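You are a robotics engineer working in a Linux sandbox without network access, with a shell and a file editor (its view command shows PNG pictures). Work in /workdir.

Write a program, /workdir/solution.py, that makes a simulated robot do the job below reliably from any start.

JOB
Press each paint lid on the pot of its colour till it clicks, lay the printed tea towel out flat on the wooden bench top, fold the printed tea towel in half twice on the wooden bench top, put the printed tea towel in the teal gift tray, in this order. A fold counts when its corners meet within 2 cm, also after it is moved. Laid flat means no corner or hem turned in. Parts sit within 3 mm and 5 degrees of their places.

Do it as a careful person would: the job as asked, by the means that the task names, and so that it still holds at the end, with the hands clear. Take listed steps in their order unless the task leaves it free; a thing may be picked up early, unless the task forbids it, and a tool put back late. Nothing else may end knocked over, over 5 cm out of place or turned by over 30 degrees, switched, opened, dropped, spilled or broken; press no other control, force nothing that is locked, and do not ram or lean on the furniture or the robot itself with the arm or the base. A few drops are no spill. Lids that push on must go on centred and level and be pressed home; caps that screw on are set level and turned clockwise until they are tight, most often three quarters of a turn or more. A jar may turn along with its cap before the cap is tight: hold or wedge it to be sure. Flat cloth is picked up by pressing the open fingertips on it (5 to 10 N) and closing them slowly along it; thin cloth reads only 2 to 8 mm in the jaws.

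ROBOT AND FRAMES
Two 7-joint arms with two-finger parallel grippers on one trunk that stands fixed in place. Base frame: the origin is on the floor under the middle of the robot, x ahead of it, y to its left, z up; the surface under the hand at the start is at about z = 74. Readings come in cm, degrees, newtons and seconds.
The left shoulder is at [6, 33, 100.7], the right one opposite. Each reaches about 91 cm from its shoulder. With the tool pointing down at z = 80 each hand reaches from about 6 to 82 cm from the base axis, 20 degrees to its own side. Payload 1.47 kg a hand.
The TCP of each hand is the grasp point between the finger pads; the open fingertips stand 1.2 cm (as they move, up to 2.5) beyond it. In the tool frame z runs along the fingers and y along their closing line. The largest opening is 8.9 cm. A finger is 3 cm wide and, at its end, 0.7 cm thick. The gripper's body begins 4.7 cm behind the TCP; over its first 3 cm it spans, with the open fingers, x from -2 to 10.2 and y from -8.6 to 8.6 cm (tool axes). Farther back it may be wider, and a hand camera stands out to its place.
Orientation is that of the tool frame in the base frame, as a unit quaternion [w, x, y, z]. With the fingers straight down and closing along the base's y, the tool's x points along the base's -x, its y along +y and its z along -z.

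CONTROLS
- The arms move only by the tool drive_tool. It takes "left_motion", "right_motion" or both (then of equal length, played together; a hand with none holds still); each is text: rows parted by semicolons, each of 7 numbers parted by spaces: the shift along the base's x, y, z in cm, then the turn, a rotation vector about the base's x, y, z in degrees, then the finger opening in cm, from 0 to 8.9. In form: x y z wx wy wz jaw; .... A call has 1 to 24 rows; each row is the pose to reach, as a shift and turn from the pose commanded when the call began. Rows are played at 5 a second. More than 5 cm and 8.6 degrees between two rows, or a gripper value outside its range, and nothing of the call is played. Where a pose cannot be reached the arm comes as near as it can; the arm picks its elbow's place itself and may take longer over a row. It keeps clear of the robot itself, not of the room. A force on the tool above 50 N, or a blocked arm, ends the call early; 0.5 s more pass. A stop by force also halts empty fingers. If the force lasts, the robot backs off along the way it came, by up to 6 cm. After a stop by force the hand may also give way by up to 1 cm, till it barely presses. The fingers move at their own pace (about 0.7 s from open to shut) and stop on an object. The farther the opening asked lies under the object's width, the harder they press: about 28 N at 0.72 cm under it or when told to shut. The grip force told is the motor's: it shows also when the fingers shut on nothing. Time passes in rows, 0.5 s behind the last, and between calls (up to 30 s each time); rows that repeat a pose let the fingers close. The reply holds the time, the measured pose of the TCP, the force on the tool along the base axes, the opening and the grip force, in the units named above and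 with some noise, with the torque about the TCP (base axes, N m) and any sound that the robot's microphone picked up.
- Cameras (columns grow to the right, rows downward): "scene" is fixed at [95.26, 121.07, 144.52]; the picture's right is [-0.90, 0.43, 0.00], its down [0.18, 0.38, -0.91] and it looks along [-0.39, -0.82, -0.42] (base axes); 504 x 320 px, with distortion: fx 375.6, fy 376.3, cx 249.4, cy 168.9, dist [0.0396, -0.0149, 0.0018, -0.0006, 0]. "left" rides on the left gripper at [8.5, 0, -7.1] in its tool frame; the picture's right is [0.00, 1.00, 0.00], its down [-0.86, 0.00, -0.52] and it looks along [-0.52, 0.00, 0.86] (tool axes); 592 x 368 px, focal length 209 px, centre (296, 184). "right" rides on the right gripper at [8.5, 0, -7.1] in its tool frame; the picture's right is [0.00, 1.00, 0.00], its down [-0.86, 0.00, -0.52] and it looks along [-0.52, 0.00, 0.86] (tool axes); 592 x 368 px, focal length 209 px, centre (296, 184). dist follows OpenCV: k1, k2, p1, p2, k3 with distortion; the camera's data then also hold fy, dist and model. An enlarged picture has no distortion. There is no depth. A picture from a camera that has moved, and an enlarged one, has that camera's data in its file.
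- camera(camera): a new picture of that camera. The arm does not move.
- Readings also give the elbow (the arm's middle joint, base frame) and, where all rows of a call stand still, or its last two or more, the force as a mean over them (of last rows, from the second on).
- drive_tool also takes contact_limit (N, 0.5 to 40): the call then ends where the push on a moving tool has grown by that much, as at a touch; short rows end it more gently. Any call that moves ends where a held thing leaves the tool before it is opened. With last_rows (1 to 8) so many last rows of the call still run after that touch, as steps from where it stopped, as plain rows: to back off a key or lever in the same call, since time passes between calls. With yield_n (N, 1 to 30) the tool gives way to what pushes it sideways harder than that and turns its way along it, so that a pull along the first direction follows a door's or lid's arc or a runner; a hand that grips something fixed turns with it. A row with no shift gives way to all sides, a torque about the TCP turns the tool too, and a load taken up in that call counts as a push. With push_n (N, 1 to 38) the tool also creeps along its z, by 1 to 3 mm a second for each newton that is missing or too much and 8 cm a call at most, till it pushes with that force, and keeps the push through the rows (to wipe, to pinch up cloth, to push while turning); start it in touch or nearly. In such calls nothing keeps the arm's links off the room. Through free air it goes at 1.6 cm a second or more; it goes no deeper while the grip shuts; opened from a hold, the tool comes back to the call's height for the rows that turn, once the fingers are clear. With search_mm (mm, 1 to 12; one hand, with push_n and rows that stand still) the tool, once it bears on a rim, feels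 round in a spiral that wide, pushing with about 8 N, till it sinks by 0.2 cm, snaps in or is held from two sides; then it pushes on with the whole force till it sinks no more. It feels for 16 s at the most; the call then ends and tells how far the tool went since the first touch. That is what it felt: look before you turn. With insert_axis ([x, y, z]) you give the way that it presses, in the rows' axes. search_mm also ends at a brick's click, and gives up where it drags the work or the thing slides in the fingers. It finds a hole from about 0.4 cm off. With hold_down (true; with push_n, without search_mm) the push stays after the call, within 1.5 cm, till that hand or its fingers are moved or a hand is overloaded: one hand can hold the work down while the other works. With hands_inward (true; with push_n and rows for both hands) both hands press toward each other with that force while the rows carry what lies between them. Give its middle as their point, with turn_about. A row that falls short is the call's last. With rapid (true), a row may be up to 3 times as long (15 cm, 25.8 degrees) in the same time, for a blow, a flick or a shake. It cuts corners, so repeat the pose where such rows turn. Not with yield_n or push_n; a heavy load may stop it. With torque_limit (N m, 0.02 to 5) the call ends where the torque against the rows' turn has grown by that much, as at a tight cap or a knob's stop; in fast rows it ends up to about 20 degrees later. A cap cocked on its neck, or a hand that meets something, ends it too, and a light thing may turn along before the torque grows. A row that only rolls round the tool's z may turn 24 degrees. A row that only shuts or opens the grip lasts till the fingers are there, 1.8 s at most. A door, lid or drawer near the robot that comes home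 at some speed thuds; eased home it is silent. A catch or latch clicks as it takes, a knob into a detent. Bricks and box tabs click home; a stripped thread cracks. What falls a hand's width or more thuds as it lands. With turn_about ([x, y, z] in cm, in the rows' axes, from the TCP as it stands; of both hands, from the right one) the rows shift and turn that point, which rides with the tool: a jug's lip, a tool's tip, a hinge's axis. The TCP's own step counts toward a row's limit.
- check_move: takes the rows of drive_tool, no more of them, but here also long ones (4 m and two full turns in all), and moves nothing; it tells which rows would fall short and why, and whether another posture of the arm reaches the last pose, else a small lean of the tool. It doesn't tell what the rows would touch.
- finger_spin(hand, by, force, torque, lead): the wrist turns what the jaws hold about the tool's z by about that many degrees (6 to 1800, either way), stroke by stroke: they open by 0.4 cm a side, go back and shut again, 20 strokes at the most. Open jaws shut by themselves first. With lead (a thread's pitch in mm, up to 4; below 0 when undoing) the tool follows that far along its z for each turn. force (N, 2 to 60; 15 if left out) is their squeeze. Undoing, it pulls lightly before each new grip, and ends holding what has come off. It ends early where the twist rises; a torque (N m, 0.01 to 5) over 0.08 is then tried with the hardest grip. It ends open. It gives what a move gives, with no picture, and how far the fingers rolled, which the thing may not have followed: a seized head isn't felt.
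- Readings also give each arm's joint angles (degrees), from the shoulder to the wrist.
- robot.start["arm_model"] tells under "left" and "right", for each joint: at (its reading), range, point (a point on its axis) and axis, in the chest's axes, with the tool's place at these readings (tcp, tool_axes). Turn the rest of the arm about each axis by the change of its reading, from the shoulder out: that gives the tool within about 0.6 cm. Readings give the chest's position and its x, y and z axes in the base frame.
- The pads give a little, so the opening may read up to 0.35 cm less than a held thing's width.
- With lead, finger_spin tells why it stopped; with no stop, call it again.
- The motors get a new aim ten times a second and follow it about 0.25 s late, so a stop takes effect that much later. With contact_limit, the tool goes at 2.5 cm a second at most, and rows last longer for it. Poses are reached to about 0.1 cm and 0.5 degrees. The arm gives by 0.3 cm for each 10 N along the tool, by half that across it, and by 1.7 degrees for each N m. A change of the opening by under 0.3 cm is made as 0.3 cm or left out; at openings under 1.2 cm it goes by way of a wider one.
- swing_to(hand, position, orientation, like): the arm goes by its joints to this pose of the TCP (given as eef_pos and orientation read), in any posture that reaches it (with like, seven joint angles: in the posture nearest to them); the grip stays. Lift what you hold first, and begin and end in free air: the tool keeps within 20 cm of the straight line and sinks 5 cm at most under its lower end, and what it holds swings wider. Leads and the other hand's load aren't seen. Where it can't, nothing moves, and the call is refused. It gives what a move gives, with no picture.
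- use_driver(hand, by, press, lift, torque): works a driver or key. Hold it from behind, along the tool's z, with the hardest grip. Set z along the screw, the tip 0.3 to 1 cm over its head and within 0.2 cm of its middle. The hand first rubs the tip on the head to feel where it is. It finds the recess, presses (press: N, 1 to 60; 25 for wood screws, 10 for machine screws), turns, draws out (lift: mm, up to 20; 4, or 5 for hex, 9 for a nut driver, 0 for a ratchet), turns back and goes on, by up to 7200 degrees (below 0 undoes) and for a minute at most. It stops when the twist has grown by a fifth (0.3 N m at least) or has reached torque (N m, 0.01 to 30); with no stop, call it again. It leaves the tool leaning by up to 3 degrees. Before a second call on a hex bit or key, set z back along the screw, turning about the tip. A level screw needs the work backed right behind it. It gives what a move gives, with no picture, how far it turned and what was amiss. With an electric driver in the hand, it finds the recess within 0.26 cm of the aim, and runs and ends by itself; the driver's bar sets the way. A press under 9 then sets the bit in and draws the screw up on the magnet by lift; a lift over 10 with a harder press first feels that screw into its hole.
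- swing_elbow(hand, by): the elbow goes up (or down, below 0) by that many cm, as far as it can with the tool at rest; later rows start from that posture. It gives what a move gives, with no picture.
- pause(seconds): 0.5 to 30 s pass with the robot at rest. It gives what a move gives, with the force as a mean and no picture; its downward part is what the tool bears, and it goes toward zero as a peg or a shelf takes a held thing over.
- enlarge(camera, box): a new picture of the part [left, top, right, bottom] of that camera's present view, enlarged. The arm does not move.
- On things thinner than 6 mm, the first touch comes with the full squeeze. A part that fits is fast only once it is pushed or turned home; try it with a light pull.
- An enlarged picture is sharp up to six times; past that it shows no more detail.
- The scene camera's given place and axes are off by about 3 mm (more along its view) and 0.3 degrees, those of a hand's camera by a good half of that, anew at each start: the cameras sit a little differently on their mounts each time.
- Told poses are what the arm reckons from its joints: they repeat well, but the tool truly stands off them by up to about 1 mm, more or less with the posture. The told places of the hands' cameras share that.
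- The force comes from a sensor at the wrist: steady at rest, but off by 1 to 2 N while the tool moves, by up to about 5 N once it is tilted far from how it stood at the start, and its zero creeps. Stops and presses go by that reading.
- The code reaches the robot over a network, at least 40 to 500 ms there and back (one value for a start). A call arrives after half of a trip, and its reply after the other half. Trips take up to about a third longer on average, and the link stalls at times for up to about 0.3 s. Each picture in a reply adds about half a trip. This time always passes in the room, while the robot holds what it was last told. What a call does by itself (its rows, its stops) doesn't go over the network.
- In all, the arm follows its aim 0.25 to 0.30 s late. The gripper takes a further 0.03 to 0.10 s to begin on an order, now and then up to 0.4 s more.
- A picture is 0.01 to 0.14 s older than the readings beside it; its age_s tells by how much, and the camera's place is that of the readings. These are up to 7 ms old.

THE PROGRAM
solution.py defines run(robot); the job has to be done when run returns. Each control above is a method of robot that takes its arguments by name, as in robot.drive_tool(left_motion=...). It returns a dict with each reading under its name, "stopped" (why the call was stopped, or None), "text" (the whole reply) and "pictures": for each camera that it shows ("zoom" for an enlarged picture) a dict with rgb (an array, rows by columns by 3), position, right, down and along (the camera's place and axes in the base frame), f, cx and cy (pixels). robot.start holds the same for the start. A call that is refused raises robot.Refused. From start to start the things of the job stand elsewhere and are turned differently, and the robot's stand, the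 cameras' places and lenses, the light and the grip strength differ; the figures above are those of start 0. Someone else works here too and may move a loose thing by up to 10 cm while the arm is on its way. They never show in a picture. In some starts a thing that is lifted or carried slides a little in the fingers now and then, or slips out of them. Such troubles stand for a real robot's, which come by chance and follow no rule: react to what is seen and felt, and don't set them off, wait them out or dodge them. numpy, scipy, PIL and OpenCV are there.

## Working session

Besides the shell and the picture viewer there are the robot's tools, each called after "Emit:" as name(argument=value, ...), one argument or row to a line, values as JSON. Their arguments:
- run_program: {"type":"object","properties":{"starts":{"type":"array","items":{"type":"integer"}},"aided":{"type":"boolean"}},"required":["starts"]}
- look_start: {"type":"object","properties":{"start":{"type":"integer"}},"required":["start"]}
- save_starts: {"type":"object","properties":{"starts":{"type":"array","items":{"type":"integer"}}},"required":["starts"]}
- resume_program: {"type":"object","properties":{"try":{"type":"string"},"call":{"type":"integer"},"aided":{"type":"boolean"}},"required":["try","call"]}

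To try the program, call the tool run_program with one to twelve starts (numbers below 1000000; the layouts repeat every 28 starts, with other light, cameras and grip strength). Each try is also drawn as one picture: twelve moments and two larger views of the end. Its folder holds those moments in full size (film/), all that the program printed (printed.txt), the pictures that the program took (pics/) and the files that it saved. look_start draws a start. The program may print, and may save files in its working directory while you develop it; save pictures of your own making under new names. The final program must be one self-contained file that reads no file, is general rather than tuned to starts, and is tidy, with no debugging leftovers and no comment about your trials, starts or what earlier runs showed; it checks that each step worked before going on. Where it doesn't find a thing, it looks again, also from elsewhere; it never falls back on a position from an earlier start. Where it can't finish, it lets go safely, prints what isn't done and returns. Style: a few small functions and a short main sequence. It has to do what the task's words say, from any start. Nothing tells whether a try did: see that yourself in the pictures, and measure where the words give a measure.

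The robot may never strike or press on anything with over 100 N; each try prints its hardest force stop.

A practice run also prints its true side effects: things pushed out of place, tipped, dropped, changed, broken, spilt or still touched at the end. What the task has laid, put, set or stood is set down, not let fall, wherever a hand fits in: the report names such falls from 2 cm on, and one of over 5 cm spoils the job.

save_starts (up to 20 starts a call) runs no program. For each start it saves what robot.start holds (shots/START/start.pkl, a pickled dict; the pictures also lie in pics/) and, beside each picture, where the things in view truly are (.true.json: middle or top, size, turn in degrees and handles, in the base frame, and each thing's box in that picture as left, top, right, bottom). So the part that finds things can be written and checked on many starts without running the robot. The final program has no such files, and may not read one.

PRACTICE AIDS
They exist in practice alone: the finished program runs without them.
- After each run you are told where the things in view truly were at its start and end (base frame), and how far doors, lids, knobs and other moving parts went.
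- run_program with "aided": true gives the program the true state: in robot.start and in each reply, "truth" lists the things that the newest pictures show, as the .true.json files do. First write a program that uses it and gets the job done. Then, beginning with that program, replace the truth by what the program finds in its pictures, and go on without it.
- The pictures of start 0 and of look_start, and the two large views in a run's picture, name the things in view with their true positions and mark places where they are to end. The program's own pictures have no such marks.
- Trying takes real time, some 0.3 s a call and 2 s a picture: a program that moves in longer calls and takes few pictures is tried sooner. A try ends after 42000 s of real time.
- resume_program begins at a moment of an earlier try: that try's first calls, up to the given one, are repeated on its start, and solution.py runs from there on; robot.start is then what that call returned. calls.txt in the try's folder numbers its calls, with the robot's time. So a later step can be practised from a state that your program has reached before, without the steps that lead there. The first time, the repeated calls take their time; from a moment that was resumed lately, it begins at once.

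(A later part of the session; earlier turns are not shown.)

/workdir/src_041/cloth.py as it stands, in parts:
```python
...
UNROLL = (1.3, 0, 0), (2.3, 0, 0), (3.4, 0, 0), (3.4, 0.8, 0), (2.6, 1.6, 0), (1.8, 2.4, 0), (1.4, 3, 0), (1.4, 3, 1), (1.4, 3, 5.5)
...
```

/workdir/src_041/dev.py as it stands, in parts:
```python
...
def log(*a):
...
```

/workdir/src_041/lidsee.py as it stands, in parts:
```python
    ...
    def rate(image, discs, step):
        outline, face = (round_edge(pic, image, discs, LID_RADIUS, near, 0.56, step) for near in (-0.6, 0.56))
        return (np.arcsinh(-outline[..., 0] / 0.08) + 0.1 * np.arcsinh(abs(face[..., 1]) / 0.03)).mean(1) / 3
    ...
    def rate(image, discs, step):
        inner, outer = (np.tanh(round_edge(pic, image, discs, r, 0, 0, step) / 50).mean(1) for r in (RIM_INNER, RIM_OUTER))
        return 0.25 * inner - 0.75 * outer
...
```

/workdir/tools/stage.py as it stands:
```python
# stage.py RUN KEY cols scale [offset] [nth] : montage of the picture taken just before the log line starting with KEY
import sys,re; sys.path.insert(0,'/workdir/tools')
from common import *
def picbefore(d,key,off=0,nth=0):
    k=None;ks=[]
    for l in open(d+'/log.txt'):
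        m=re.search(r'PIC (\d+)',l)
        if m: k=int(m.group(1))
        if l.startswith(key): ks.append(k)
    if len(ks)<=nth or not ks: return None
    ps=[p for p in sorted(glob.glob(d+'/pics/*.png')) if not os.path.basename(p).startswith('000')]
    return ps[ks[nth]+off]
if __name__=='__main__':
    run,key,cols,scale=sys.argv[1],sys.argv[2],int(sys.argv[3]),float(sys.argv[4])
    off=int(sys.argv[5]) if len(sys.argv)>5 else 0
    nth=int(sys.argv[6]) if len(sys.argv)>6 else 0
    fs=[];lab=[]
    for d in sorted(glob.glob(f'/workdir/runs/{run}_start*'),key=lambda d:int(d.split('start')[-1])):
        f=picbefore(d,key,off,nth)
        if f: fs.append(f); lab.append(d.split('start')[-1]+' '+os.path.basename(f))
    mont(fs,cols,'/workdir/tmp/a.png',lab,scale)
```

```bash
cd /workdir; python tools/f3.py 041 - "CORNERS 0,JUDGE,END" | cut -c1-150; cat tools/zm.py tools/pl.py
```

```text
== 496 [] 2722 s
    flat1 z( 0.7  0.7  0.1  0.1) F1 R(48.7  0.5) L(49.3 -2.5) z( 0.7  0.7  0.1  0.1)
    flat2 z( 1.4  0.5  0.1  1.6) F1 R(49.0  0.5) L(48.3 -0.2) z( 1.4  0.5  0.1  1.6)
    T0.24/0.33 F1 R( 2.0 -0.0) L( 4.0  1.4) z( 1.1  1.8  0.5  1.6)
    SETBACK gross fold 1 ['fold_along', 'GROSS']
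    CHECK attempt 1 U U
    flat4 z( 0.1  1.6  0.1  0.1) F1 R(49.1  1.6) L(49.4 -1.5) z( 0.1  1.6  0.1  0.1)
    T0.24/0.24 F1 R( 0.5 -0.3) L( 0.2  0.5) z( 0.1  0.3  1.8  0.1)
    F1 R( 0.5 -0.3) L( 0.2  0.5) z( 0.1  0.3  1.8  0.1)
    JUDGE  (-1.5  1.4  0.1) (-1.0  1.9  0.2) (-0.3 -2.6  3.6) ( 2.9 -0.7  1.8) xy 4.9 3d 5.7 T0.21/0.24
    ENDS   (-1.5  1.4  0.1) (-1.0  1.9  0.2) (-0.3 -2.6  3.6) ( 2.9 -0.7  1.8) xy 4.9 3d 5.7
    SETBACK the edge is out of shape ['finish', 'put_in_tray', 'take_edge']
    CHECK attempt 2 U L
== 500 [] 3060 s
    flat2 z( 1.4  0.1  0.2  1.6) F1 R(48.6  1.3) L(47.4 -1.8) z( 1.4  0.1  0.2  1.6)
    T0.29/0.29 F1 R( 0.8 -0.5) L( 0.5  0.9) z( 1.2  1.4  1.4  1.2)
    F1 R( 0.8 -0.5) L( 0.5  0.9) z( 1.2  1.4  1.4  1.2)
    JUDGE  (-0.5  0.2  0.2) (-1.4  0.8  0.5) ( 0.8 -1.0  0.5) ( 1.0  0.1  0.1) xy 2.8 3d 2.8 T0.26/0.26
    ENDS   (-0.5  0.2  0.2) (-1.4  0.8  0.5) ( 0.8 -1.0  0.5) ( 1.0  0.1  0.1) xy 2.8 3d 2.8
    END    (12.0 -3.9  0.1) (-16.0  1.5 -0.1) (-13.0  4.9  0.7) (17.0 -2.5  0.1) xy 33.2 3d 33.2 T0.99/0.96
    END    (11.9 -3.4  0.1) (-15.8  0.6 -0.1) (-12.8  4.0  0.7) (16.6 -1.4  0.1) xy 32.5 3d 32.5
    CHECK attempt 1 U L
    flat2 z( 1.0  0.1  0.5  1.6) F1 R(48.9  0.3) L(48.2 -1.2) z( 1.0  0.1  0.5  1.6)
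    T0.26/0.26 F1 R( 0.6 -0.6) L( 0.4  0.9) z( 0.8  1.4  1.7  0.8)
    F1 R( 0.6 -0.6) L( 0.4  0.9) z( 0.8  1.4  1.7  0.8)
    JUDGE  ( 0.7 -0.0  0.1) ( 0.2  0.6  0.6) (-0.2 -0.5  1.0) (-0.5 -0.0  1.0) xy 1.2 3d 1.5 T0.26/0.26
    ENDS   ( 0.7 -0.0  0.1) ( 0.2  0.6  0.6) (-0.2 -0.5  1.0) (-0.5 -0.0  1.0) xy 1.2 3d 1.5
    END    (-0.5 -2.3  0.1) (-0.9 -1.9  0.2) ( 0.3  3.5  0.9) ( 1.0  0.8  0.3) xy 5.9 3d 5.9 T0.35/0.38
    END    (-0.2 -2.7  0.1) (-0.8 -2.2  0.3) ( 0.6  2.9  0.8) ( 0.5  2.0  0.5) xy 5.7 3d 5.7
    CHECK attempt 2 P U
== 501 [] 2862 s
    flat2 z( 1.3  0.1  0.3  1.7) F1 R(48.5  0.2) L(48.1 -0.7) z( 1.3  0.1  0.3  1.7)
    T0.24/0.28 F1 R( 0.8 -0.8) L( 0.2  0.2) z( 0.9  1.5  1.2  1.2)
    F1 R( 0.8 -0.8) L( 0.2  0.2) z( 0.9  1.5  1.2  1.2)
    JUDGE  (-0.0  3.7  0.7) (-0.8  4.3  0.9) ( 0.8 -3.1  1.4) ( 0.0 -5.0  0.8) xy 9.3 3d 9.3 T0.24/0.24
    ENDS   (-0.0  3.7  0.7) (-0.8  4.3  0.9) ( 0.8 -3.1  1.4) ( 0.0 -5.0  0.8) xy 9.3 3d 9.3
    END    (-1.5 -1.9  0.2) (-1.9 -1.4  0.2) ( 1.9  2.0  0.1) ( 1.5  1.1  0.3) xy 5.2 3d 5.2 T0.4/1.0
    END    (-1.5 -1.1  0.1) (-2.0 -0.5  0.4) ( 2.2  0.6  0.8) ( 1.2  0.8  1.0) xy 4.4 3d 4.5
    CHECK attempt 1 P U
== 503 [] 2578 s
    flat2 z( 0.1  1.5  0.5  1.6) F1 R(48.9  0.5) L(47.8 -0.9) z( 0.1  1.5  0.5  1.6)
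    T0.24/0.2 F1 R( 0.6 -0.8) L(-0.1  1.0) z( 0.1  0.4  1.6  1.4)
    F1 R( 0.6 -0.8) L(-0.1  1.0) z( 0.1  0.4  1.6  1.4)
    JUDGE  ( 0.5 -0.2  0.1) (-0.7  0.8  0.3) (-0.2 -0.3  0.3) ( 0.2 -0.2  0.4) xy 1.6 3d 1.6 T0.29/0.29
    ENDS   ( 0.5 -0.2  0.1) (-0.7  0.8  0.3) (-0.2 -0.3  0.3) ( 0.2 -0.2  0.4) xy 1.6 3d 1.6
    ENDS   ( 0.4  0.4  0.1) (-0.8  1.4  0.3) (-0.4 -0.1  0.4) ( 0.9 -1.6  0.1) xy 3.4 3d 3.5 F0.29/0.4
    END    ( 0.2  0.7  0.1) (-0.8  1.1  0.4) (-0.4 -0.4  0.4) ( 0.9 -1.4  0.2) xy 3.0 3d 3.0 T0.4/0.43
    END    ( 0.3  0.6  0.1) (-0.8  0.8  0.4) (-0.3 -0.4  0.4) ( 0.7 -1.0  0.3) xy 2.3 3d 2.3
    CHECK attempt 1 U L
== 505 [] 2723 s
    flat1 z( 0.1  0.1  0.1  0.1) F1 R(49.4 -1.6) L(49.3 -0.2) z( 0.1  0.1  0.1  0.1)
    flat2 z( 1.5  1.3  0.9  1.6) F1 R(48.3  0.6) L(48.0 -0.7) z( 1.5  1.3  0.9  1.6)
    T0.24/0.2 F1 R( 1.6 -0.6) L( 0.2  0.8) z( 1.0  0.3  0.5  0.4)
    F1 R( 1.6 -0.6) L( 0.2  0.8) z( 1.0  0.3  0.5  0.4)
    JUDGE  ( 0.1  0.6  0.1) (-1.9  1.5  0.3) ( 0.5 -2.1  0.4) ( 1.3 -0.1  0.1) xy 4.3 3d 4.3 T0.28/0.28
    ENDS   ( 0.1  0.6  0.1) (-1.9  1.5  0.3) ( 0.5 -2.1  0.4) ( 1.3 -0.1  0.1) xy 4.3 3d 4.3
    END    (-0.5  0.5  0.2) (-1.6  0.6  0.3) ( 0.5 -0.1  0.6) ( 1.7 -1.1  0.1) xy 3.7 3d 3.7 T0.64/1.08
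    END    (-0.4 -0.0  0.2) (-1.6  0.1  0.2) ( 0.4 -0.0  0.4) ( 1.6 -0.0  0.3) xy 3.2 3d 3.2
    CHECK attempt 1 U U
== 508 [] 2572 s
    flat2 z( 1.4  0.1  0.1  1.6) F1 R(48.6  0.8) L(47.7 -0.9) z( 1.4  0.1  0.1  1.6)
    T0.24/0.27 F1 R( 1.5 -0.4) L( 0.5  0.3) z( 1.0  1.6  1.1  1.4)
    F1 R( 1.5 -0.4) L( 0.5  0.3) z( 1.0  1.6  1.1  1.4)
    T0.27/0.27 SETBACK a hand fell short ['finish', 'fold_across', 'turn_over', 'carry']
    CHECK attempt 1 P L
    flat3 z( 0.1  0.1  0.5  0.8) F1 R(49.1 -2.2) L(48.1  0.5) z( 0.1  0.1  0.5  0.8)
    T0.27/0.27 F1 R( 0.9 -0.8) L( 0.9  0.1) z( 0.1  2.5  1.9  0.8)
    F1 R( 0.9 -0.8) L( 0.9  0.1) z( 0.1  2.5  1.9  0.8)
    JUDGE  ( 0.3 -0.4  0.2) ( 0.2 -0.3  0.4) (-1.5  0.4  0.4) ( 1.0  0.4  0.1) xy 2.5 3d 2.5 T0.24/0.24
    ENDS   ( 0.3 -0.4  0.2) ( 0.2 -0.3  0.4) (-1.5  0.4  0.4) ( 1.0  0.4  0.1) xy 2.5 3d 2.5
    ENDS   (-0.1 -0.6  0.1) (-0.3 -0.6  0.3) (-0.9  0.6  0.1) ( 1.4  0.6  0.1) xy 2.3 3d 2.3 F0.27/0.48
    END    (-0.1 -0.4  0.1) (-0.3 -0.4  0.3) (-1.0  0.4  0.2) ( 1.5  0.2  0.1) xy 2.5 3d 2.5 T0.41/0.75
    END    (-0.2 -0.3  0.1) (-0.3 -0.3  0.3) (-1.3  0.6  0.1) ( 1.9  0.1  0.1) xy 3.2 3d 3.2
    CHECK attempt 2 U U
== 511 [] 2797 s
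    flat3 z( 0.1  0.1  1.7  2.9) F1 R(49.1 -5.1) L(44.4  3.2) z( 0.1  0.1  1.7  2.9)
    T0.28/0.25 F1 R( 0.2 -0.7) L( 0.0  1.9) z( 0.1  1.4  1.1  0.7)
    F1 R( 0.2 -0.7) L( 0.0  1.9) z( 0.1  1.4  1.1  0.7)
    JUDGE  ( 0.5 -1.5  0.1) ( 1.1 -1.1  0.2) (-3.1  1.6  2.0) ( 1.4  0.9  2.8) xy 5.0 3d 5.3 T0.36/0.25
    ENDS   ( 0.5 -1.5  0.1) ( 1.1 -1.1  0.2) (-3.1  1.6  2.0) ( 1.4  0.9  2.8) xy 5.0 3d 5.3
    END    (13.5 -3.6  0.1) (-14.1  3.9 -0.3) (-15.1 -1.5  0.8) (15.7  1.2  0.4) xy 30.9 3d 30.9 T1.09/1.09
    END    (13.2 -2.9  0.1) (-14.0  3.6 -0.3) (-15.0 -1.9  0.9) (15.7  1.3  0.5) xy 30.9 3d 30.9
    CHECK attempt 1 U U
== 517 [] 2627 s
    flat3 z( 0.5  1.4  0.1  1.3) F1 R(48.8  0.4) L(48.5 -1.8) z( 0.5  1.4  0.1  1.3)
    T0.27/0.19 F1 R( 0.8 -1.2) L( 1.3  0.2) z( 0.6  0.3  1.7  0.7)
    F1 R( 0.8 -1.2) L( 1.3  0.2) z( 0.6  0.3  1.7  0.7)
    JUDGE  ( 3.3  3.2  0.5) ( 2.4  4.1  0.3) ( 1.9  7.2  0.1) (-7.8 -14.7  0.5) xy 24.0 3d 24.0 T0.27/0.23
    ENDS   ( 3.3  3.2  0.5) ( 2.4  4.1  0.3) ( 1.9  7.2  0.1) (-7.8 -14.7  0.5) xy 24.0 3d 24.0
    ENDS   ( 3.1  3.0  0.5) ( 2.1  3.9  0.3) ( 1.8  7.0  0.1) (-7.1 -14.0  0.9) xy 22.8 3d 22.8 F0.23/0.42
    END    (10.8  2.0  0.6) (-9.4  4.8 -0.3) (-11.7  4.5 -0.3) (10.3 -11.3  1.0) xy 27.1 3d 27.1 T0.3/1.22
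    END    (10.5  2.7  0.6) (-9.3  4.6 -0.3) (-11.6  4.3 -0.3) (10.2 -11.7  1.0) xy 27.0 3d 27.1
    CHECK attempt 1 U L
== 524 [] 3085 s
    flat1 z( 0.1  0.2  0.1  0.1) F1 R(48.7 -1.9) L(46.7  0.9) z( 0.1  0.2  0.1  0.1)
    flat2 z( 1.1  1.7  1.2  1.7) F1 R(48.6  1.7) L(47.7 -1.5) z( 1.1  1.7  1.2  1.7)
    T0.21/0.23 F1 R( 0.9 -0.4) L( 1.0  0.8) z( 0.4  0.3  0.4  1.1)
    F1 R( 0.9 -0.4) L( 1.0  0.8) z( 0.4  0.3  0.4  1.1)
    JUDGE  (-0.2  0.5  0.2) (-1.2  0.6  0.3) ( 0.5 -0.9  0.6) ( 0.8 -0.0  0.4) xy 2.2 3d 2.2 T0.32/0.23
    ENDS   (-0.2  0.5  0.2) (-1.2  0.6  0.3) ( 0.5 -0.9  0.6) ( 0.8 -0.0  0.4) xy 2.2 3d 2.2
    END    ( 7.0 -1.6  0.7) (-8.3  1.0  6.6) (-5.7  3.1  4.6) ( 7.0 -2.6  0.4) xy 15.7 3d 16.9 T1.08/0.44
    END    ( 7.0 -1.8  0.5) (-8.1  0.9  6.6) (-5.6  2.9  4.8) ( 6.6 -1.8  0.6) xy 15.3 3d 16.5
    CHECK attempt 1 P U
    flat2 z( 0.4  0.1  0.1  0.1) F1 R(49.2 -1.8) L(49.2  1.1) z( 0.4  0.1  0.1  0.1)
    T0.23/0.23 F1 R( 1.3 -0.9) L( 1.3  0.7) z( 0.1  2.0  2.1  0.1)
    F1 R( 1.3 -0.9) L( 1.3  0.7) z( 0.1  2.0  2.1  0.1)
    JUDGE  ( 0.6 -0.9  0.1) ( 0.8 -0.3  1.5) (-1.9  2.3  0.1) ( 0.4 -1.0  1.2) xy 4.1 3d 4.2 T0.28/0.28
    ENDS   ( 0.6 -0.9  0.1) ( 0.8 -0.3  1.5) (-1.9  2.3  0.1) ( 0.4 -1.0  1.2) xy 4.1 3d 4.2
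    END    ( 6.6 -3.3  0.1) (-6.7  2.5  2.8) (-6.2  2.7 -0.2) ( 6.3 -1.8  0.3) xy 14.5 3d 14.8 T0.92/0.32
    END    ( 6.9 -3.4  0.1) (-6.7  1.9  2.9) (-6.3  2.2 -0.2) ( 6.1 -0.8  0.3) xy 14.6 3d 14.9
    CHECK attempt 2 U L
== 528 [] 2582 s
    flat2 z( 0.3  0.4  0.1  1.6) F1 R(49.2  0.8) L(48.3 -0.4) z( 0.3  0.4  0.1  1.6)
    T0.29/0.26 F1 R( 1.9  0.2) L( 0.4  1.0) z( 0.3  1.2  1.5  1.2)
    F1 R( 1.9  0.2) L( 0.4  1.0) z( 0.3  1.2  1.5  1.2)
    JUDGE  ( 1.8  0.9  0.2) ( 0.2  0.8  1.0) (-3.7 -0.2  1.0) ( 1.7 -1.6  0.6) xy 5.6 3d 5.7 T0.29/0.29
    ENDS   ( 1.8  0.9  0.2) ( 0.2  0.8  1.0) (-3.7 -0.2  1.0) ( 1.7 -1.6  0.6) xy 5.6 3d 5.7
    ENDS   ( 2.0  0.7  0.1) ( 0.1  0.9  1.0) (-3.7 -0.1  0.9) ( 1.6 -1.5  0.8) xy 5.8 3d 5.8 F0.29/0.35
    END    (10.2 -5.3  0.5) (-4.0  0.4  3.4) (-13.0  3.5  0.1) ( 6.8  1.5  1.9) xy 24.8 3d 24.8 T0.64/0.35
    END    (10.2 -4.4  0.4) (-3.7  0.1  3.4) (-12.8  3.1  0.1) ( 6.4  1.1  1.9) xy 24.2 3d 24.2
    CHECK attempt 1 U L
    flat2 z( 1.5  0.2  0.1  0.1) F1 R(48.4  1.2) L(49.0  0.1) z( 1.5  0.2  0.1  0.1)
    T0.29/0.26 F1 R( 1.4  0.5) L( 0.7  0.0) z( 0.7  1.3  1.0  0.1)
    F1 R( 1.4  0.5) L( 0.7  0.0) z( 0.7  1.3  1.0  0.1)
    T0.29/0.29 SETBACK stopped in row 5 (right hand): the force on the tool passed its limit at 51 N (the readings are from after the stop); the comma
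    CHECK attempt 2 U U
== 529 [] 2935 s
    flat2 z( 1.5  0.1  0.2  1.6) F1 R(48.4  0.8) L(48.2 -0.9) z( 1.5  0.1  0.2  1.6)
    T0.28/0.24 F1 R( 0.4  1.7) L(-0.5 -0.4) z( 0.8  2.0  0.4  0.2)
    F1 R( 0.4  1.7) L(-0.5 -0.4) z( 0.8  2.0  0.4  0.2)
    T0.28/0.28 SETBACK stopped in row 6 (right hand): the force on the tool passed its limit at 52 N (the readings are from after the stop); the comma
    CHECK attempt 1 U U
    flat3 z( 0.1  0.1  0.1  0.1) F1 R(49.3 -1.5) L(49.3  1.8) z( 0.1  0.1  0.1  0.1)
    T0.24/0.24 F1 R( 0.0  0.7) L( 1.1  0.3) z( 0.1  0.4  1.8  0.1)
    F1 R( 0.0  0.7) L( 1.1  0.3) z( 0.1  0.4  1.8  0.1)
    F0.2/0.28 F1 R( 0.3  0.6) L( 0.7  0.4) z( 0.1  0.3  1.7  0.1)
    JUDGE  ( 0.5 -0.6  0.1) ( 0.1 -1.0  0.2) (-2.4  0.6  0.1) ( 1.8  1.0  0.7) xy 4.2 3d 4.3 T0.32/0.28
    ENDS   ( 0.5 -0.6  0.1) ( 0.1 -1.0  0.2) (-2.4  0.6  0.1) ( 1.8  1.0  0.7) xy 4.2 3d 4.3
    END    ( 0.8 -1.4  0.1) ( 0.3 -1.8  0.3) (-3.0  2.5  2.2) ( 1.8  0.6  0.3) xy 5.4 3d 5.8 T0.4/0.32
    END    ( 0.9 -1.3  0.1) ( 0.3 -1.6  0.3) (-3.0  2.2  1.8) ( 1.8  0.6  0.1) xy 5.2 3d 5.5
    CHECK attempt 2 P L
== 531 [] 2804 s
    flat2 z( 0.7  0.1  0.5  1.7) F1 R(47.7  0.8) L(47.9 -1.0) z( 0.7  0.1  0.5  1.7)
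    T0.24/0.27 F1 R( 1.2 -0.3) L( 0.7  0.5) z( 0.1  2.1  1.8  1.6)
    F1 R( 1.2 -0.3) L( 0.7  0.5) z( 0.1  2.1  1.8  1.6)
    T0.27/1.11 SETBACK stopped in row 8 (left hand): the force on the tool passed its limit at 52 N (the readings are from after the stop); the comman
    CHECK attempt 1 P L
    flat2 z( 1.6  0.6  0.3  1.0) F1 R(47.7 -0.5) L(49.3  0.6) z( 1.6  0.6  0.3  1.0)
    T1.08/0.24 F1 R( 0.2 -0.2) L( 1.6  0.5) z( 1.4  1.8  1.9  0.9)
    F1 R( 0.2 -0.2) L( 1.6  0.5) z( 1.4  1.8  1.9  0.9)
    JUDGE  ( 0.1  1.0  0.8) ( 0.0  1.3  1.0) (-1.0 -1.6  0.9) ( 0.9 -0.7  1.3) xy 3.1 3d 3.1 T0.27/0.35
    ENDS   ( 0.1  1.0  0.8) ( 0.0  1.3  1.0) (-1.0 -1.6  0.9) ( 0.9 -0.7  1.3) xy 3.1 3d 3.1
    END    ( 5.9 -4.2  0.1) (-5.9  3.4  1.7) (-7.1  2.4  0.0) ( 7.2 -1.6  0.1) xy 14.9 3d 14.9 T0.32/0.73
    END    ( 5.7 -3.9  0.1) (-5.9  3.0  1.8) (-7.1  2.0  0.0) ( 7.2 -1.2  0.1) xy 14.7 3d 14.7
    CHECK attempt 2 U U
# zm.py RUN starts KEY:off:nth,... scale : rows = starts
import sys; sys.path.insert(0,'/workdir/tools')
from stage import *
run,starts,keys,scale=sys.argv[1:5]
ims=[];lab=[]
for s in starts.split(','):
    for k in keys.split(','):
        a=k.split(':'); f=picbefore(f'/workdir/runs/{run}_start{s}',a[0],*map(int,a[1:]))
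        im=cv2.imread(f) if f else np.zeros((368,592,3),np.uint8)
        im=cv2.resize(im,(592,368))
        if len(sys.argv)>5:
            l,t,r,b=map(int,sys.argv[5].split(',')); im=im[t:b,l:r]
        ims.append(im); lab.append(s+' '+k)
mont(ims,len(keys.split(',')),'/workdir/tmp/a.png',lab,float(scale))
# pl.py RUN start:KEY[:off[:nth]],... cols half cell : plan views centred on the towel's true middle, with true corners (L1..L4 unlabelled)
import sys; sys.path.insert(0,'/workdir/tools')
from mv import *
run,keys,cols,half,cell=sys.argv[1:6]; half=float(half); cell=float(cell)
ims=[];lab=[]
for k in keys.split(','):
    a=k.split(':'); f=picbefore(f'/workdir/runs/{run}_start{a[0]}',a[1],*map(int,a[2:]))
    if not f: continue
    pic=loadpic(f); T=truth_of(f)['printed tea towel']; c=np.array(T['own_corners']); t=np.array((T.get('centre') or T.get('middle'))[:2])
    P=G['Plan'](pic,74.6,t-half,t+half,cell); im=np.uint8(P.rgb[:,:,::-1]).copy()
    for p in c: cv2.circle(im,tuple(int(v) for v in ((p[:2]-P.low)/P.cell)[::-1]),3,(255,0,255),1)
    ims.append(im[::-1,::-1].copy()); lab.append(k)
mont(ims,int(cols),'/workdir/tmp/a.png',lab,1.0)
```

```bash
cd /workdir
python tools/zm.py 041 500,503,505,524,529 JUDGE:0:0,PEER:0:0,END:0:0,PEER:0:1 0.62
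```

```text
(no output)
```

View /workdir/tmp/a.png

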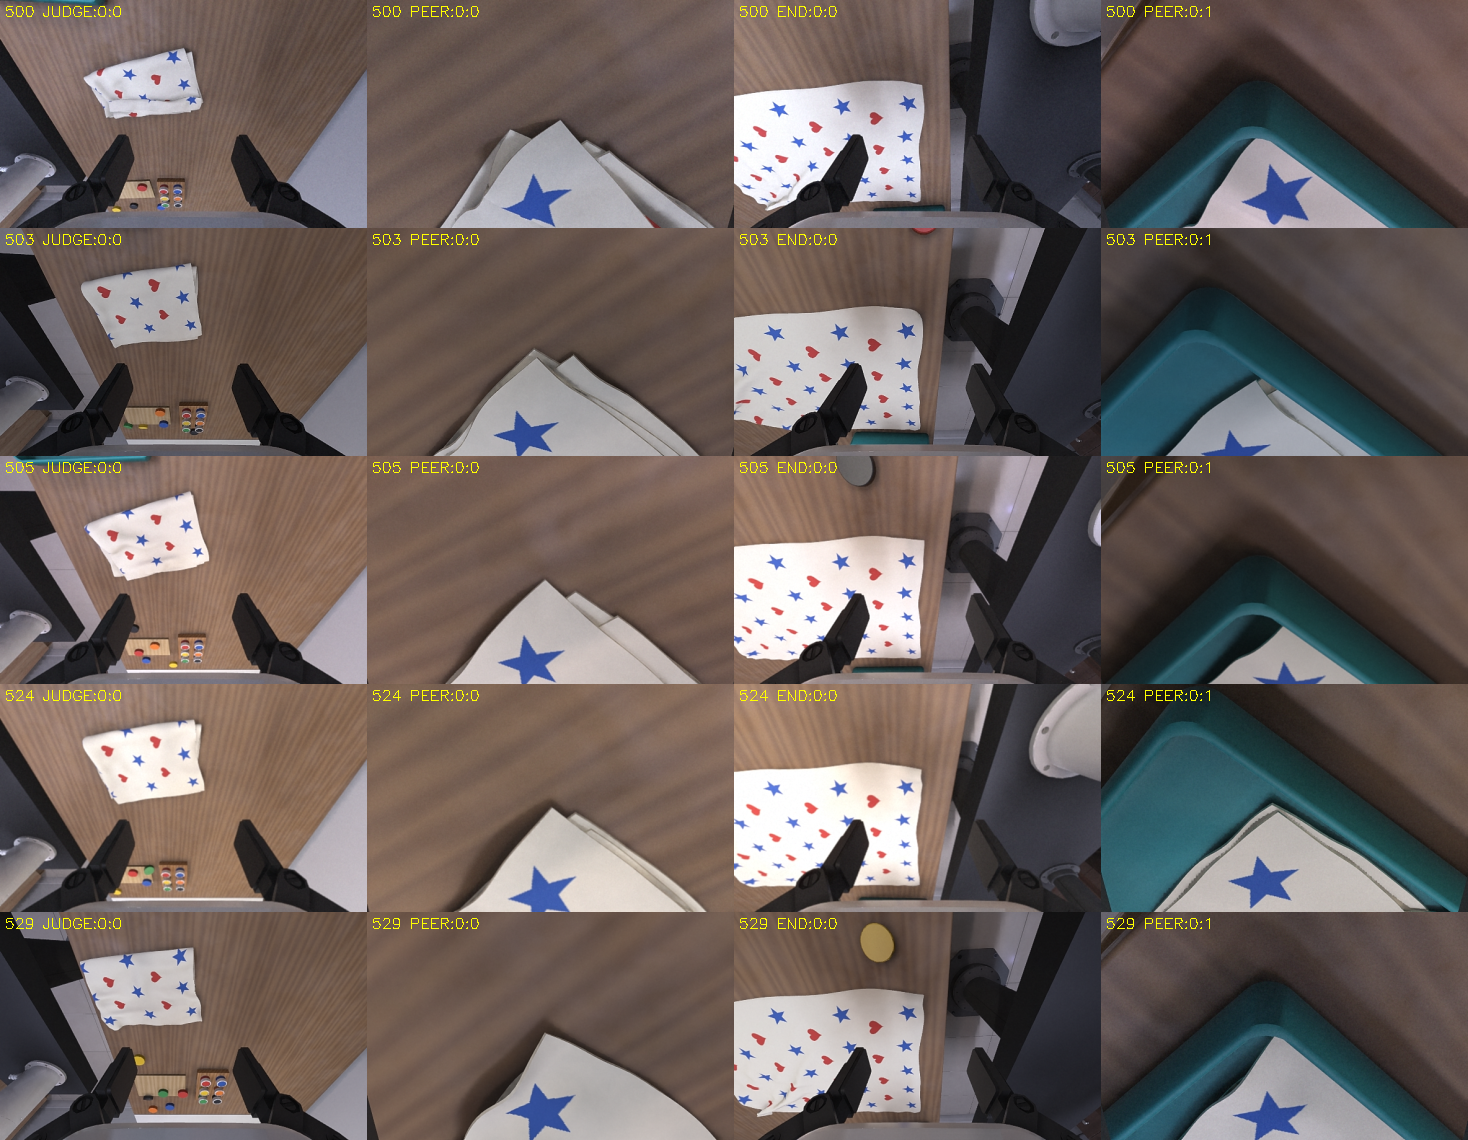

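```bash
cd /workdir; cat > tmp/d5.py <<'E'
import sys,re,glob,numpy as np
def tw(l): return np.array([list(map(float,t.split())) for t in re.findall(r'\(([-\d. ]+)\)',l.split('TW')[1].split('xy')[0])])
def f(v): return '('+' '.join('%4.1f'%x for x in v)+')'
def lists(l): return [np.array(eval(t)) for t in re.findall(r'\[[-\d., ]+\]',l)]
for run in sys.argv[1:]:
  for d in sorted(glob.glob(f'/workdir/runs/{run}_start*')):
    L=open(d+'/log.txt').read().split('\n'); o=None; st=0
    for l in L:
        if l.startswith('VIEW_flat'):
            o=None; st=0
            if l.split()[2]=='True':
                c=tw(l); m=c.mean(0); o=[int(np.argmax((c-m)[:,:2]@v)) for v in ((1,-1),(-1,-1),(-1,1),(1,1))]
        if o is None: continue
        if l.startswith('ENDS 2'):
            c=tw(l)[o]; e=lists(l)[0]; s=f'{run} {d[-3:]} pre T'+f(c[2]-[*e,0])+' B'+f(c[3]-[*e,0]); st=1
        if l.startswith('SHUT') and st==1:
            c=tw(l)[o]; t=lists(l)[0]-[0,0,74]; s+=' shut T'+f(c[2]-t)+' B'+f(c[3]-t); st=2
        if l.startswith('HELD True') and st==2: s+=' w'+l.split()[2]; st=3
        if l.startswith('DOWN') and st==3:
            c=tw(l)[o]; t=lists(l)[0]-[0,0,74]; s+=' down'+f(c[2]-t)+f(c[3]-t); st=4
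        if l.startswith('LOOSE') and st==4:
            c=tw(l)[o]; s+=' loose'+f(c[2]-t*[1,1,0])+f(c[3]-t*[1,1,0]); st=5; print(s)
E
python tmp/d5.py 039 040 041
```

```text
039 416 pre T( 0.2 -0.9  1.3) B(-0.2  0.1  1.1) shut T( 0.0  0.8  2.6) B( 0.1  1.8  1.6) w0.23 down( 0.0 -0.5  2.5)( 0.1 -1.9  1.7) loose( 3.4 -2.1  0.3)(-0.2 -2.1  5.0)
039 419 pre T( 0.2 -1.2  0.3) B(-0.7 -0.2  0.1) shut T( 0.2  0.7  0.0) B( 0.1  0.8 -0.1) w0.41 down( 0.1 -1.1  0.0)( 0.1 -0.8 -0.1) loose( 0.3 -2.1  1.5)(-0.6 -1.9  1.5)
039 421 pre T(-1.1  0.2  1.2) B(-0.7 -0.1  1.5) shut T(-0.2  1.9  1.4) B(-0.1  2.1  1.3) w0.3 down( 0.3 -1.6  1.6)( 0.3 -2.3  1.5) loose( 1.8 -2.3  0.4)( 1.9 -2.3  0.6)
039 424 pre T(-0.2 -0.1  0.6) B(-1.0  0.3  0.1) shut T( 0.2  1.8  1.5) B( 0.1  2.1  1.3) w0.31 down( 0.3 -2.1  1.5)( 0.4 -2.2  1.3) loose( 2.2 -2.0  0.6)( 1.8 -2.1  1.0)
039 427 pre T(-6.1 -1.5  1.4) B( 0.2 -0.5  1.6) shut T(-4.1  0.4  1.4) B(-0.4  1.8  0.9) w0.16 down(-7.3 -1.8 -0.6)( 0.0 -1.3  1.3) loose(-7.3 -1.7  0.5)( 1.7 -1.5  0.9)
039 433 pre T(-0.8 -0.4  0.9) B(-0.8  0.1  1.5) shut T( 0.1  1.6  0.2) B( 0.3  2.5  1.3) w0.3 down( 0.1 -1.7  0.1)( 0.3 -3.0  1.2) loose(-0.1 -1.8  0.7)( 0.9 -3.0  0.9)
039 440 pre T(-0.4 -0.8  1.4) B(-0.6  0.2  1.3) shut T( 0.1  0.7  2.3) B( 0.1  2.2  1.4) w0.29 down( 0.1 -0.5  2.4)( 0.4 -2.6  1.6) loose( 3.0 -0.9  0.8)( 1.8 -2.5  1.0)
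039 444 pre T(-4.4 -1.2  0.6) B(-0.4  0.3  1.5) shut T(-2.2  0.5  0.9) B( 0.1  2.1  1.2) w0.19 down(-9.3  1.3 -0.4)( 0.2 -2.3  1.3) loose(-9.3  1.3  0.5)( 1.7 -1.5  0.7)
039 445 pre T(-0.6 -3.0  2.7) B( 0.0 -0.4  1.5) shut T( 0.2 -0.8  0.8) B(-0.1  2.3  0.8) w0.25 down(-0.2  1.0  0.8)( 0.5 -2.5  0.9) loose( 3.2  0.3  2.5)( 1.7 -2.7  1.1)
039 447 pre T(-1.1 -0.6  0.5) B(-0.1  0.3  1.3) shut T( 0.1  1.5  0.0) B( 0.4  1.4  1.5) w0.41 down( 0.2 -1.5  0.0)( 0.2 -1.6  1.7) loose( 1.0 -2.1  1.4)( 1.6 -3.0  1.9)
040 449 pre T( 0.1 -1.1  1.2) B(-0.4  0.2  1.0) shut T( 0.1  0.5  2.7) B(-0.1  1.4  1.8) w0.24 down(-0.1 -0.2  2.7)( 0.1 -2.0  1.7) loose( 4.0 -2.3  1.3)( 2.4 -3.0  1.3)
040 452 pre T(-0.1 -2.3  2.0) B(-0.3 -0.5  1.3) shut T(-0.0  0.3  2.7) B(-0.0  0.7  1.2) w0.29 down(-0.2  0.2  2.6)( 0.0 -0.7  1.2) loose( 3.2 -0.7  0.4)( 1.6 -1.9  1.8)
040 455 pre T( 0.2 -1.2  1.0) B(-0.4  0.1  1.0) shut T( 0.3 -0.3  1.2) B(-0.1  1.7  1.4) w0.23 down(-0.5  1.0  1.1)( 0.1 -1.5  1.9) loose( 2.9  1.9  2.9)( 2.9 -1.2  1.8)
040 461 pre T(-2.0  0.1  1.7) B(-0.3  0.2  0.1) shut T( 0.2  1.6  2.1) B( 0.2  1.3  0.1) w0.28 down(-0.0 -1.3  2.2)(-0.0 -1.8  0.2) loose( 2.4 -2.9  0.8)( 0.9 -2.6  1.7)
040 468 pre T(-0.2 -0.6  1.6) B(-0.2  0.3  0.1) shut T( 0.1  1.4  2.5) B(-0.0  1.4 -0.2) w0.32 down( 0.1 -0.7  2.6)( 0.2 -1.6 -0.1) loose( 2.7 -2.6  0.8)( 0.0 -1.8  2.2)
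040 472 pre T( 0.4 -0.1  1.6) B(-0.9  0.5  0.7) shut T( 0.2  1.8  1.3) B( 0.0  2.3  1.3) w0.32 down( 0.2 -2.0  1.3)( 0.3 -2.1  1.1) loose( 2.1 -2.4  1.9)( 1.4 -2.2  0.7)
040 475 pre T(-1.1 -0.2  1.5) B(-0.5 -0.6  1.2) shut T( 0.2  1.6  1.5) B( 0.2  0.9  1.3) w0.33 down(-0.0 -1.1  1.6)(-0.0 -1.3  1.3) loose( 3.0 -0.6  3.5)(-0.4 -1.7  1.2)
040 477 pre T(-0.2  0.0  1.3) B(-0.4  0.6  1.0) shut T(-0.1  1.6  2.0) B( 0.4  2.4  1.1) w0.25 down( 0.1 -0.8  2.3)( 0.2 -2.2  1.6) loose( 3.3 -2.4  3.3)( 2.5 -1.7  3.0)
041 496 pre T(-0.3 -0.5  1.8) B(-0.1  0.0  0.1) shut T( 0.1  0.8  1.5) B(-0.1  1.8  0.8) w0.21 down( 0.1 -0.4  1.6)( 0.5 -1.7  0.9) loose( 5.2  1.5  7.6)( 4.8  0.1  6.7)
041 500 pre T(-0.6 -0.5  1.4) B(-0.1  0.5  1.2) shut T(-0.0  1.6  1.4) B( 0.2  2.4  1.5) w0.26 down( 0.0 -1.3  1.3)( 0.5 -2.7  1.5) loose( 4.2 -0.7  0.5)( 4.4 -2.3  0.1)
041 500 pre T(-0.4 -0.4  1.7) B( 0.0  0.5  0.8) shut T( 0.2  1.4  2.7) B(-0.1  2.0  1.3) w0.26 down( 0.1 -1.2  2.8)( 0.1 -2.2  1.6) loose( 3.7 -0.1  1.0)( 3.0 -1.2  1.3)
041 501 pre T(-0.6  0.0  1.2) B(-0.4  0.2  1.2) shut T(-0.2  1.8  1.4) B(-0.1  2.2  1.4) w0.24 down( 0.2 -1.4  1.4)( 0.1 -2.4  1.5) loose( 2.3 -1.5  3.3)(-1.2 -1.7  3.2)
041 503 pre T(-0.1 -0.8  1.6) B(-0.2  0.2  1.4) shut T(-0.1  1.0  1.9) B( 0.0  2.1  1.5) w0.29 down(-0.0 -0.6  2.0)( 0.4 -2.2  1.7) loose( 0.1 -2.7  0.4)(-0.6 -3.6  0.5)
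041 505 pre T(-0.3 -0.2  0.5) B(-0.1  0.6  0.4) shut T(-0.3  1.4  1.4) B(-0.2  2.3  1.2) w0.28 down( 0.2 -0.9  1.4)( 0.4 -2.3  1.4) loose( 3.0  0.7  2.1)( 2.3 -1.6  0.7)
041 508 pre T(-1.2 -0.1  1.9) B(-0.3 -0.0  0.8) shut T(-0.0  1.4  1.7) B( 0.1  1.7  1.2) w0.24 down( 0.0 -1.2  1.6)( 0.0 -2.3  1.0) loose( 1.2 -1.9  0.7)( 0.3 -2.6  1.3)
041 511 pre T( 0.1 -1.7  1.1) B( 0.1  0.2  0.7) shut T(-0.1  0.5  1.6) B(-0.6  2.1  1.1) w0.36 down(-0.1  0.1  1.6)( 0.1 -2.1  1.4) loose(-1.3 -3.9  2.9)( 0.3 -3.9  4.2)
041 517 pre T(-1.9  0.4  1.7) B(-0.6  0.6  0.7) shut T( 0.3  2.3  1.3) B( 1.2  2.3 -0.2) w0.27 down( 0.2 -1.8  2.0)(-9.0 15.9 -0.6) loose(-1.1 -5.8  0.1)(-10.4 15.2  0.5)
041 524 pre T(-1.3 -0.1  0.4) B(-0.3  0.7  1.1) shut T( 0.2  1.8 -0.0) B( 0.2  2.7  1.4) w0.32 down( 0.1 -1.5 -0.1)( 0.5 -2.7  1.2) loose( 0.4 -1.3  1.7)( 1.0 -2.7  2.3)
041 524 pre T(-1.5  0.3  2.1) B(-0.2  1.0  0.1) shut T( 0.1  2.3  1.5) B( 0.9  2.1 -0.3) w0.28 down( 0.1 -0.9  1.6)(-2.0 -2.2 -0.3) loose( 2.9 -1.8  2.1)( 1.1 -2.3  1.7)
041 528 pre T(-0.8 -0.8  1.5) B(-0.4  0.2  1.2) shut T(-0.3  1.2  1.3) B(-0.1  1.7  1.3) w0.29 down( 0.2 -0.8  1.3)( 0.4 -2.1  1.3) loose(-6.2 -6.9  1.0)(-3.4 -6.5  0.5)
041 529 pre T(-0.8 -0.0  1.7) B(-0.1  0.4  0.1) shut T( 0.2  1.8  3.0) B( 0.2  2.3 -0.0) w0.32 down( 0.1 -1.3  2.9)( 0.1 -2.4  0.0) loose(-0.6 -4.5  0.1)( 2.4 -4.6  0.1)
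041 531 pre T(-1.7  0.1  1.9) B(-0.1  0.6  0.9) shut T( 0.3  2.0  0.9) B( 0.3  2.0  0.9) w0.27 down( 0.2 -1.6  1.0)( 0.2 -1.8  1.0) loose( 1.1 -0.7  1.5)( 1.7 -1.2  2.2)
```

```bash
cd /workdir; python tools/pl.py 041 500:JUDGE:0:0,500:JUDGE:0:1,501:JUDGE,503:JUDGE,505:JUDGE,508:JUDGE,511:JUDGE,524:JUDGE:0:0,524:JUDGE:0:1,528:JUDGE,529:JUDGE,531:JUDGE 4 17 0.1
```

```text
(no output)
```

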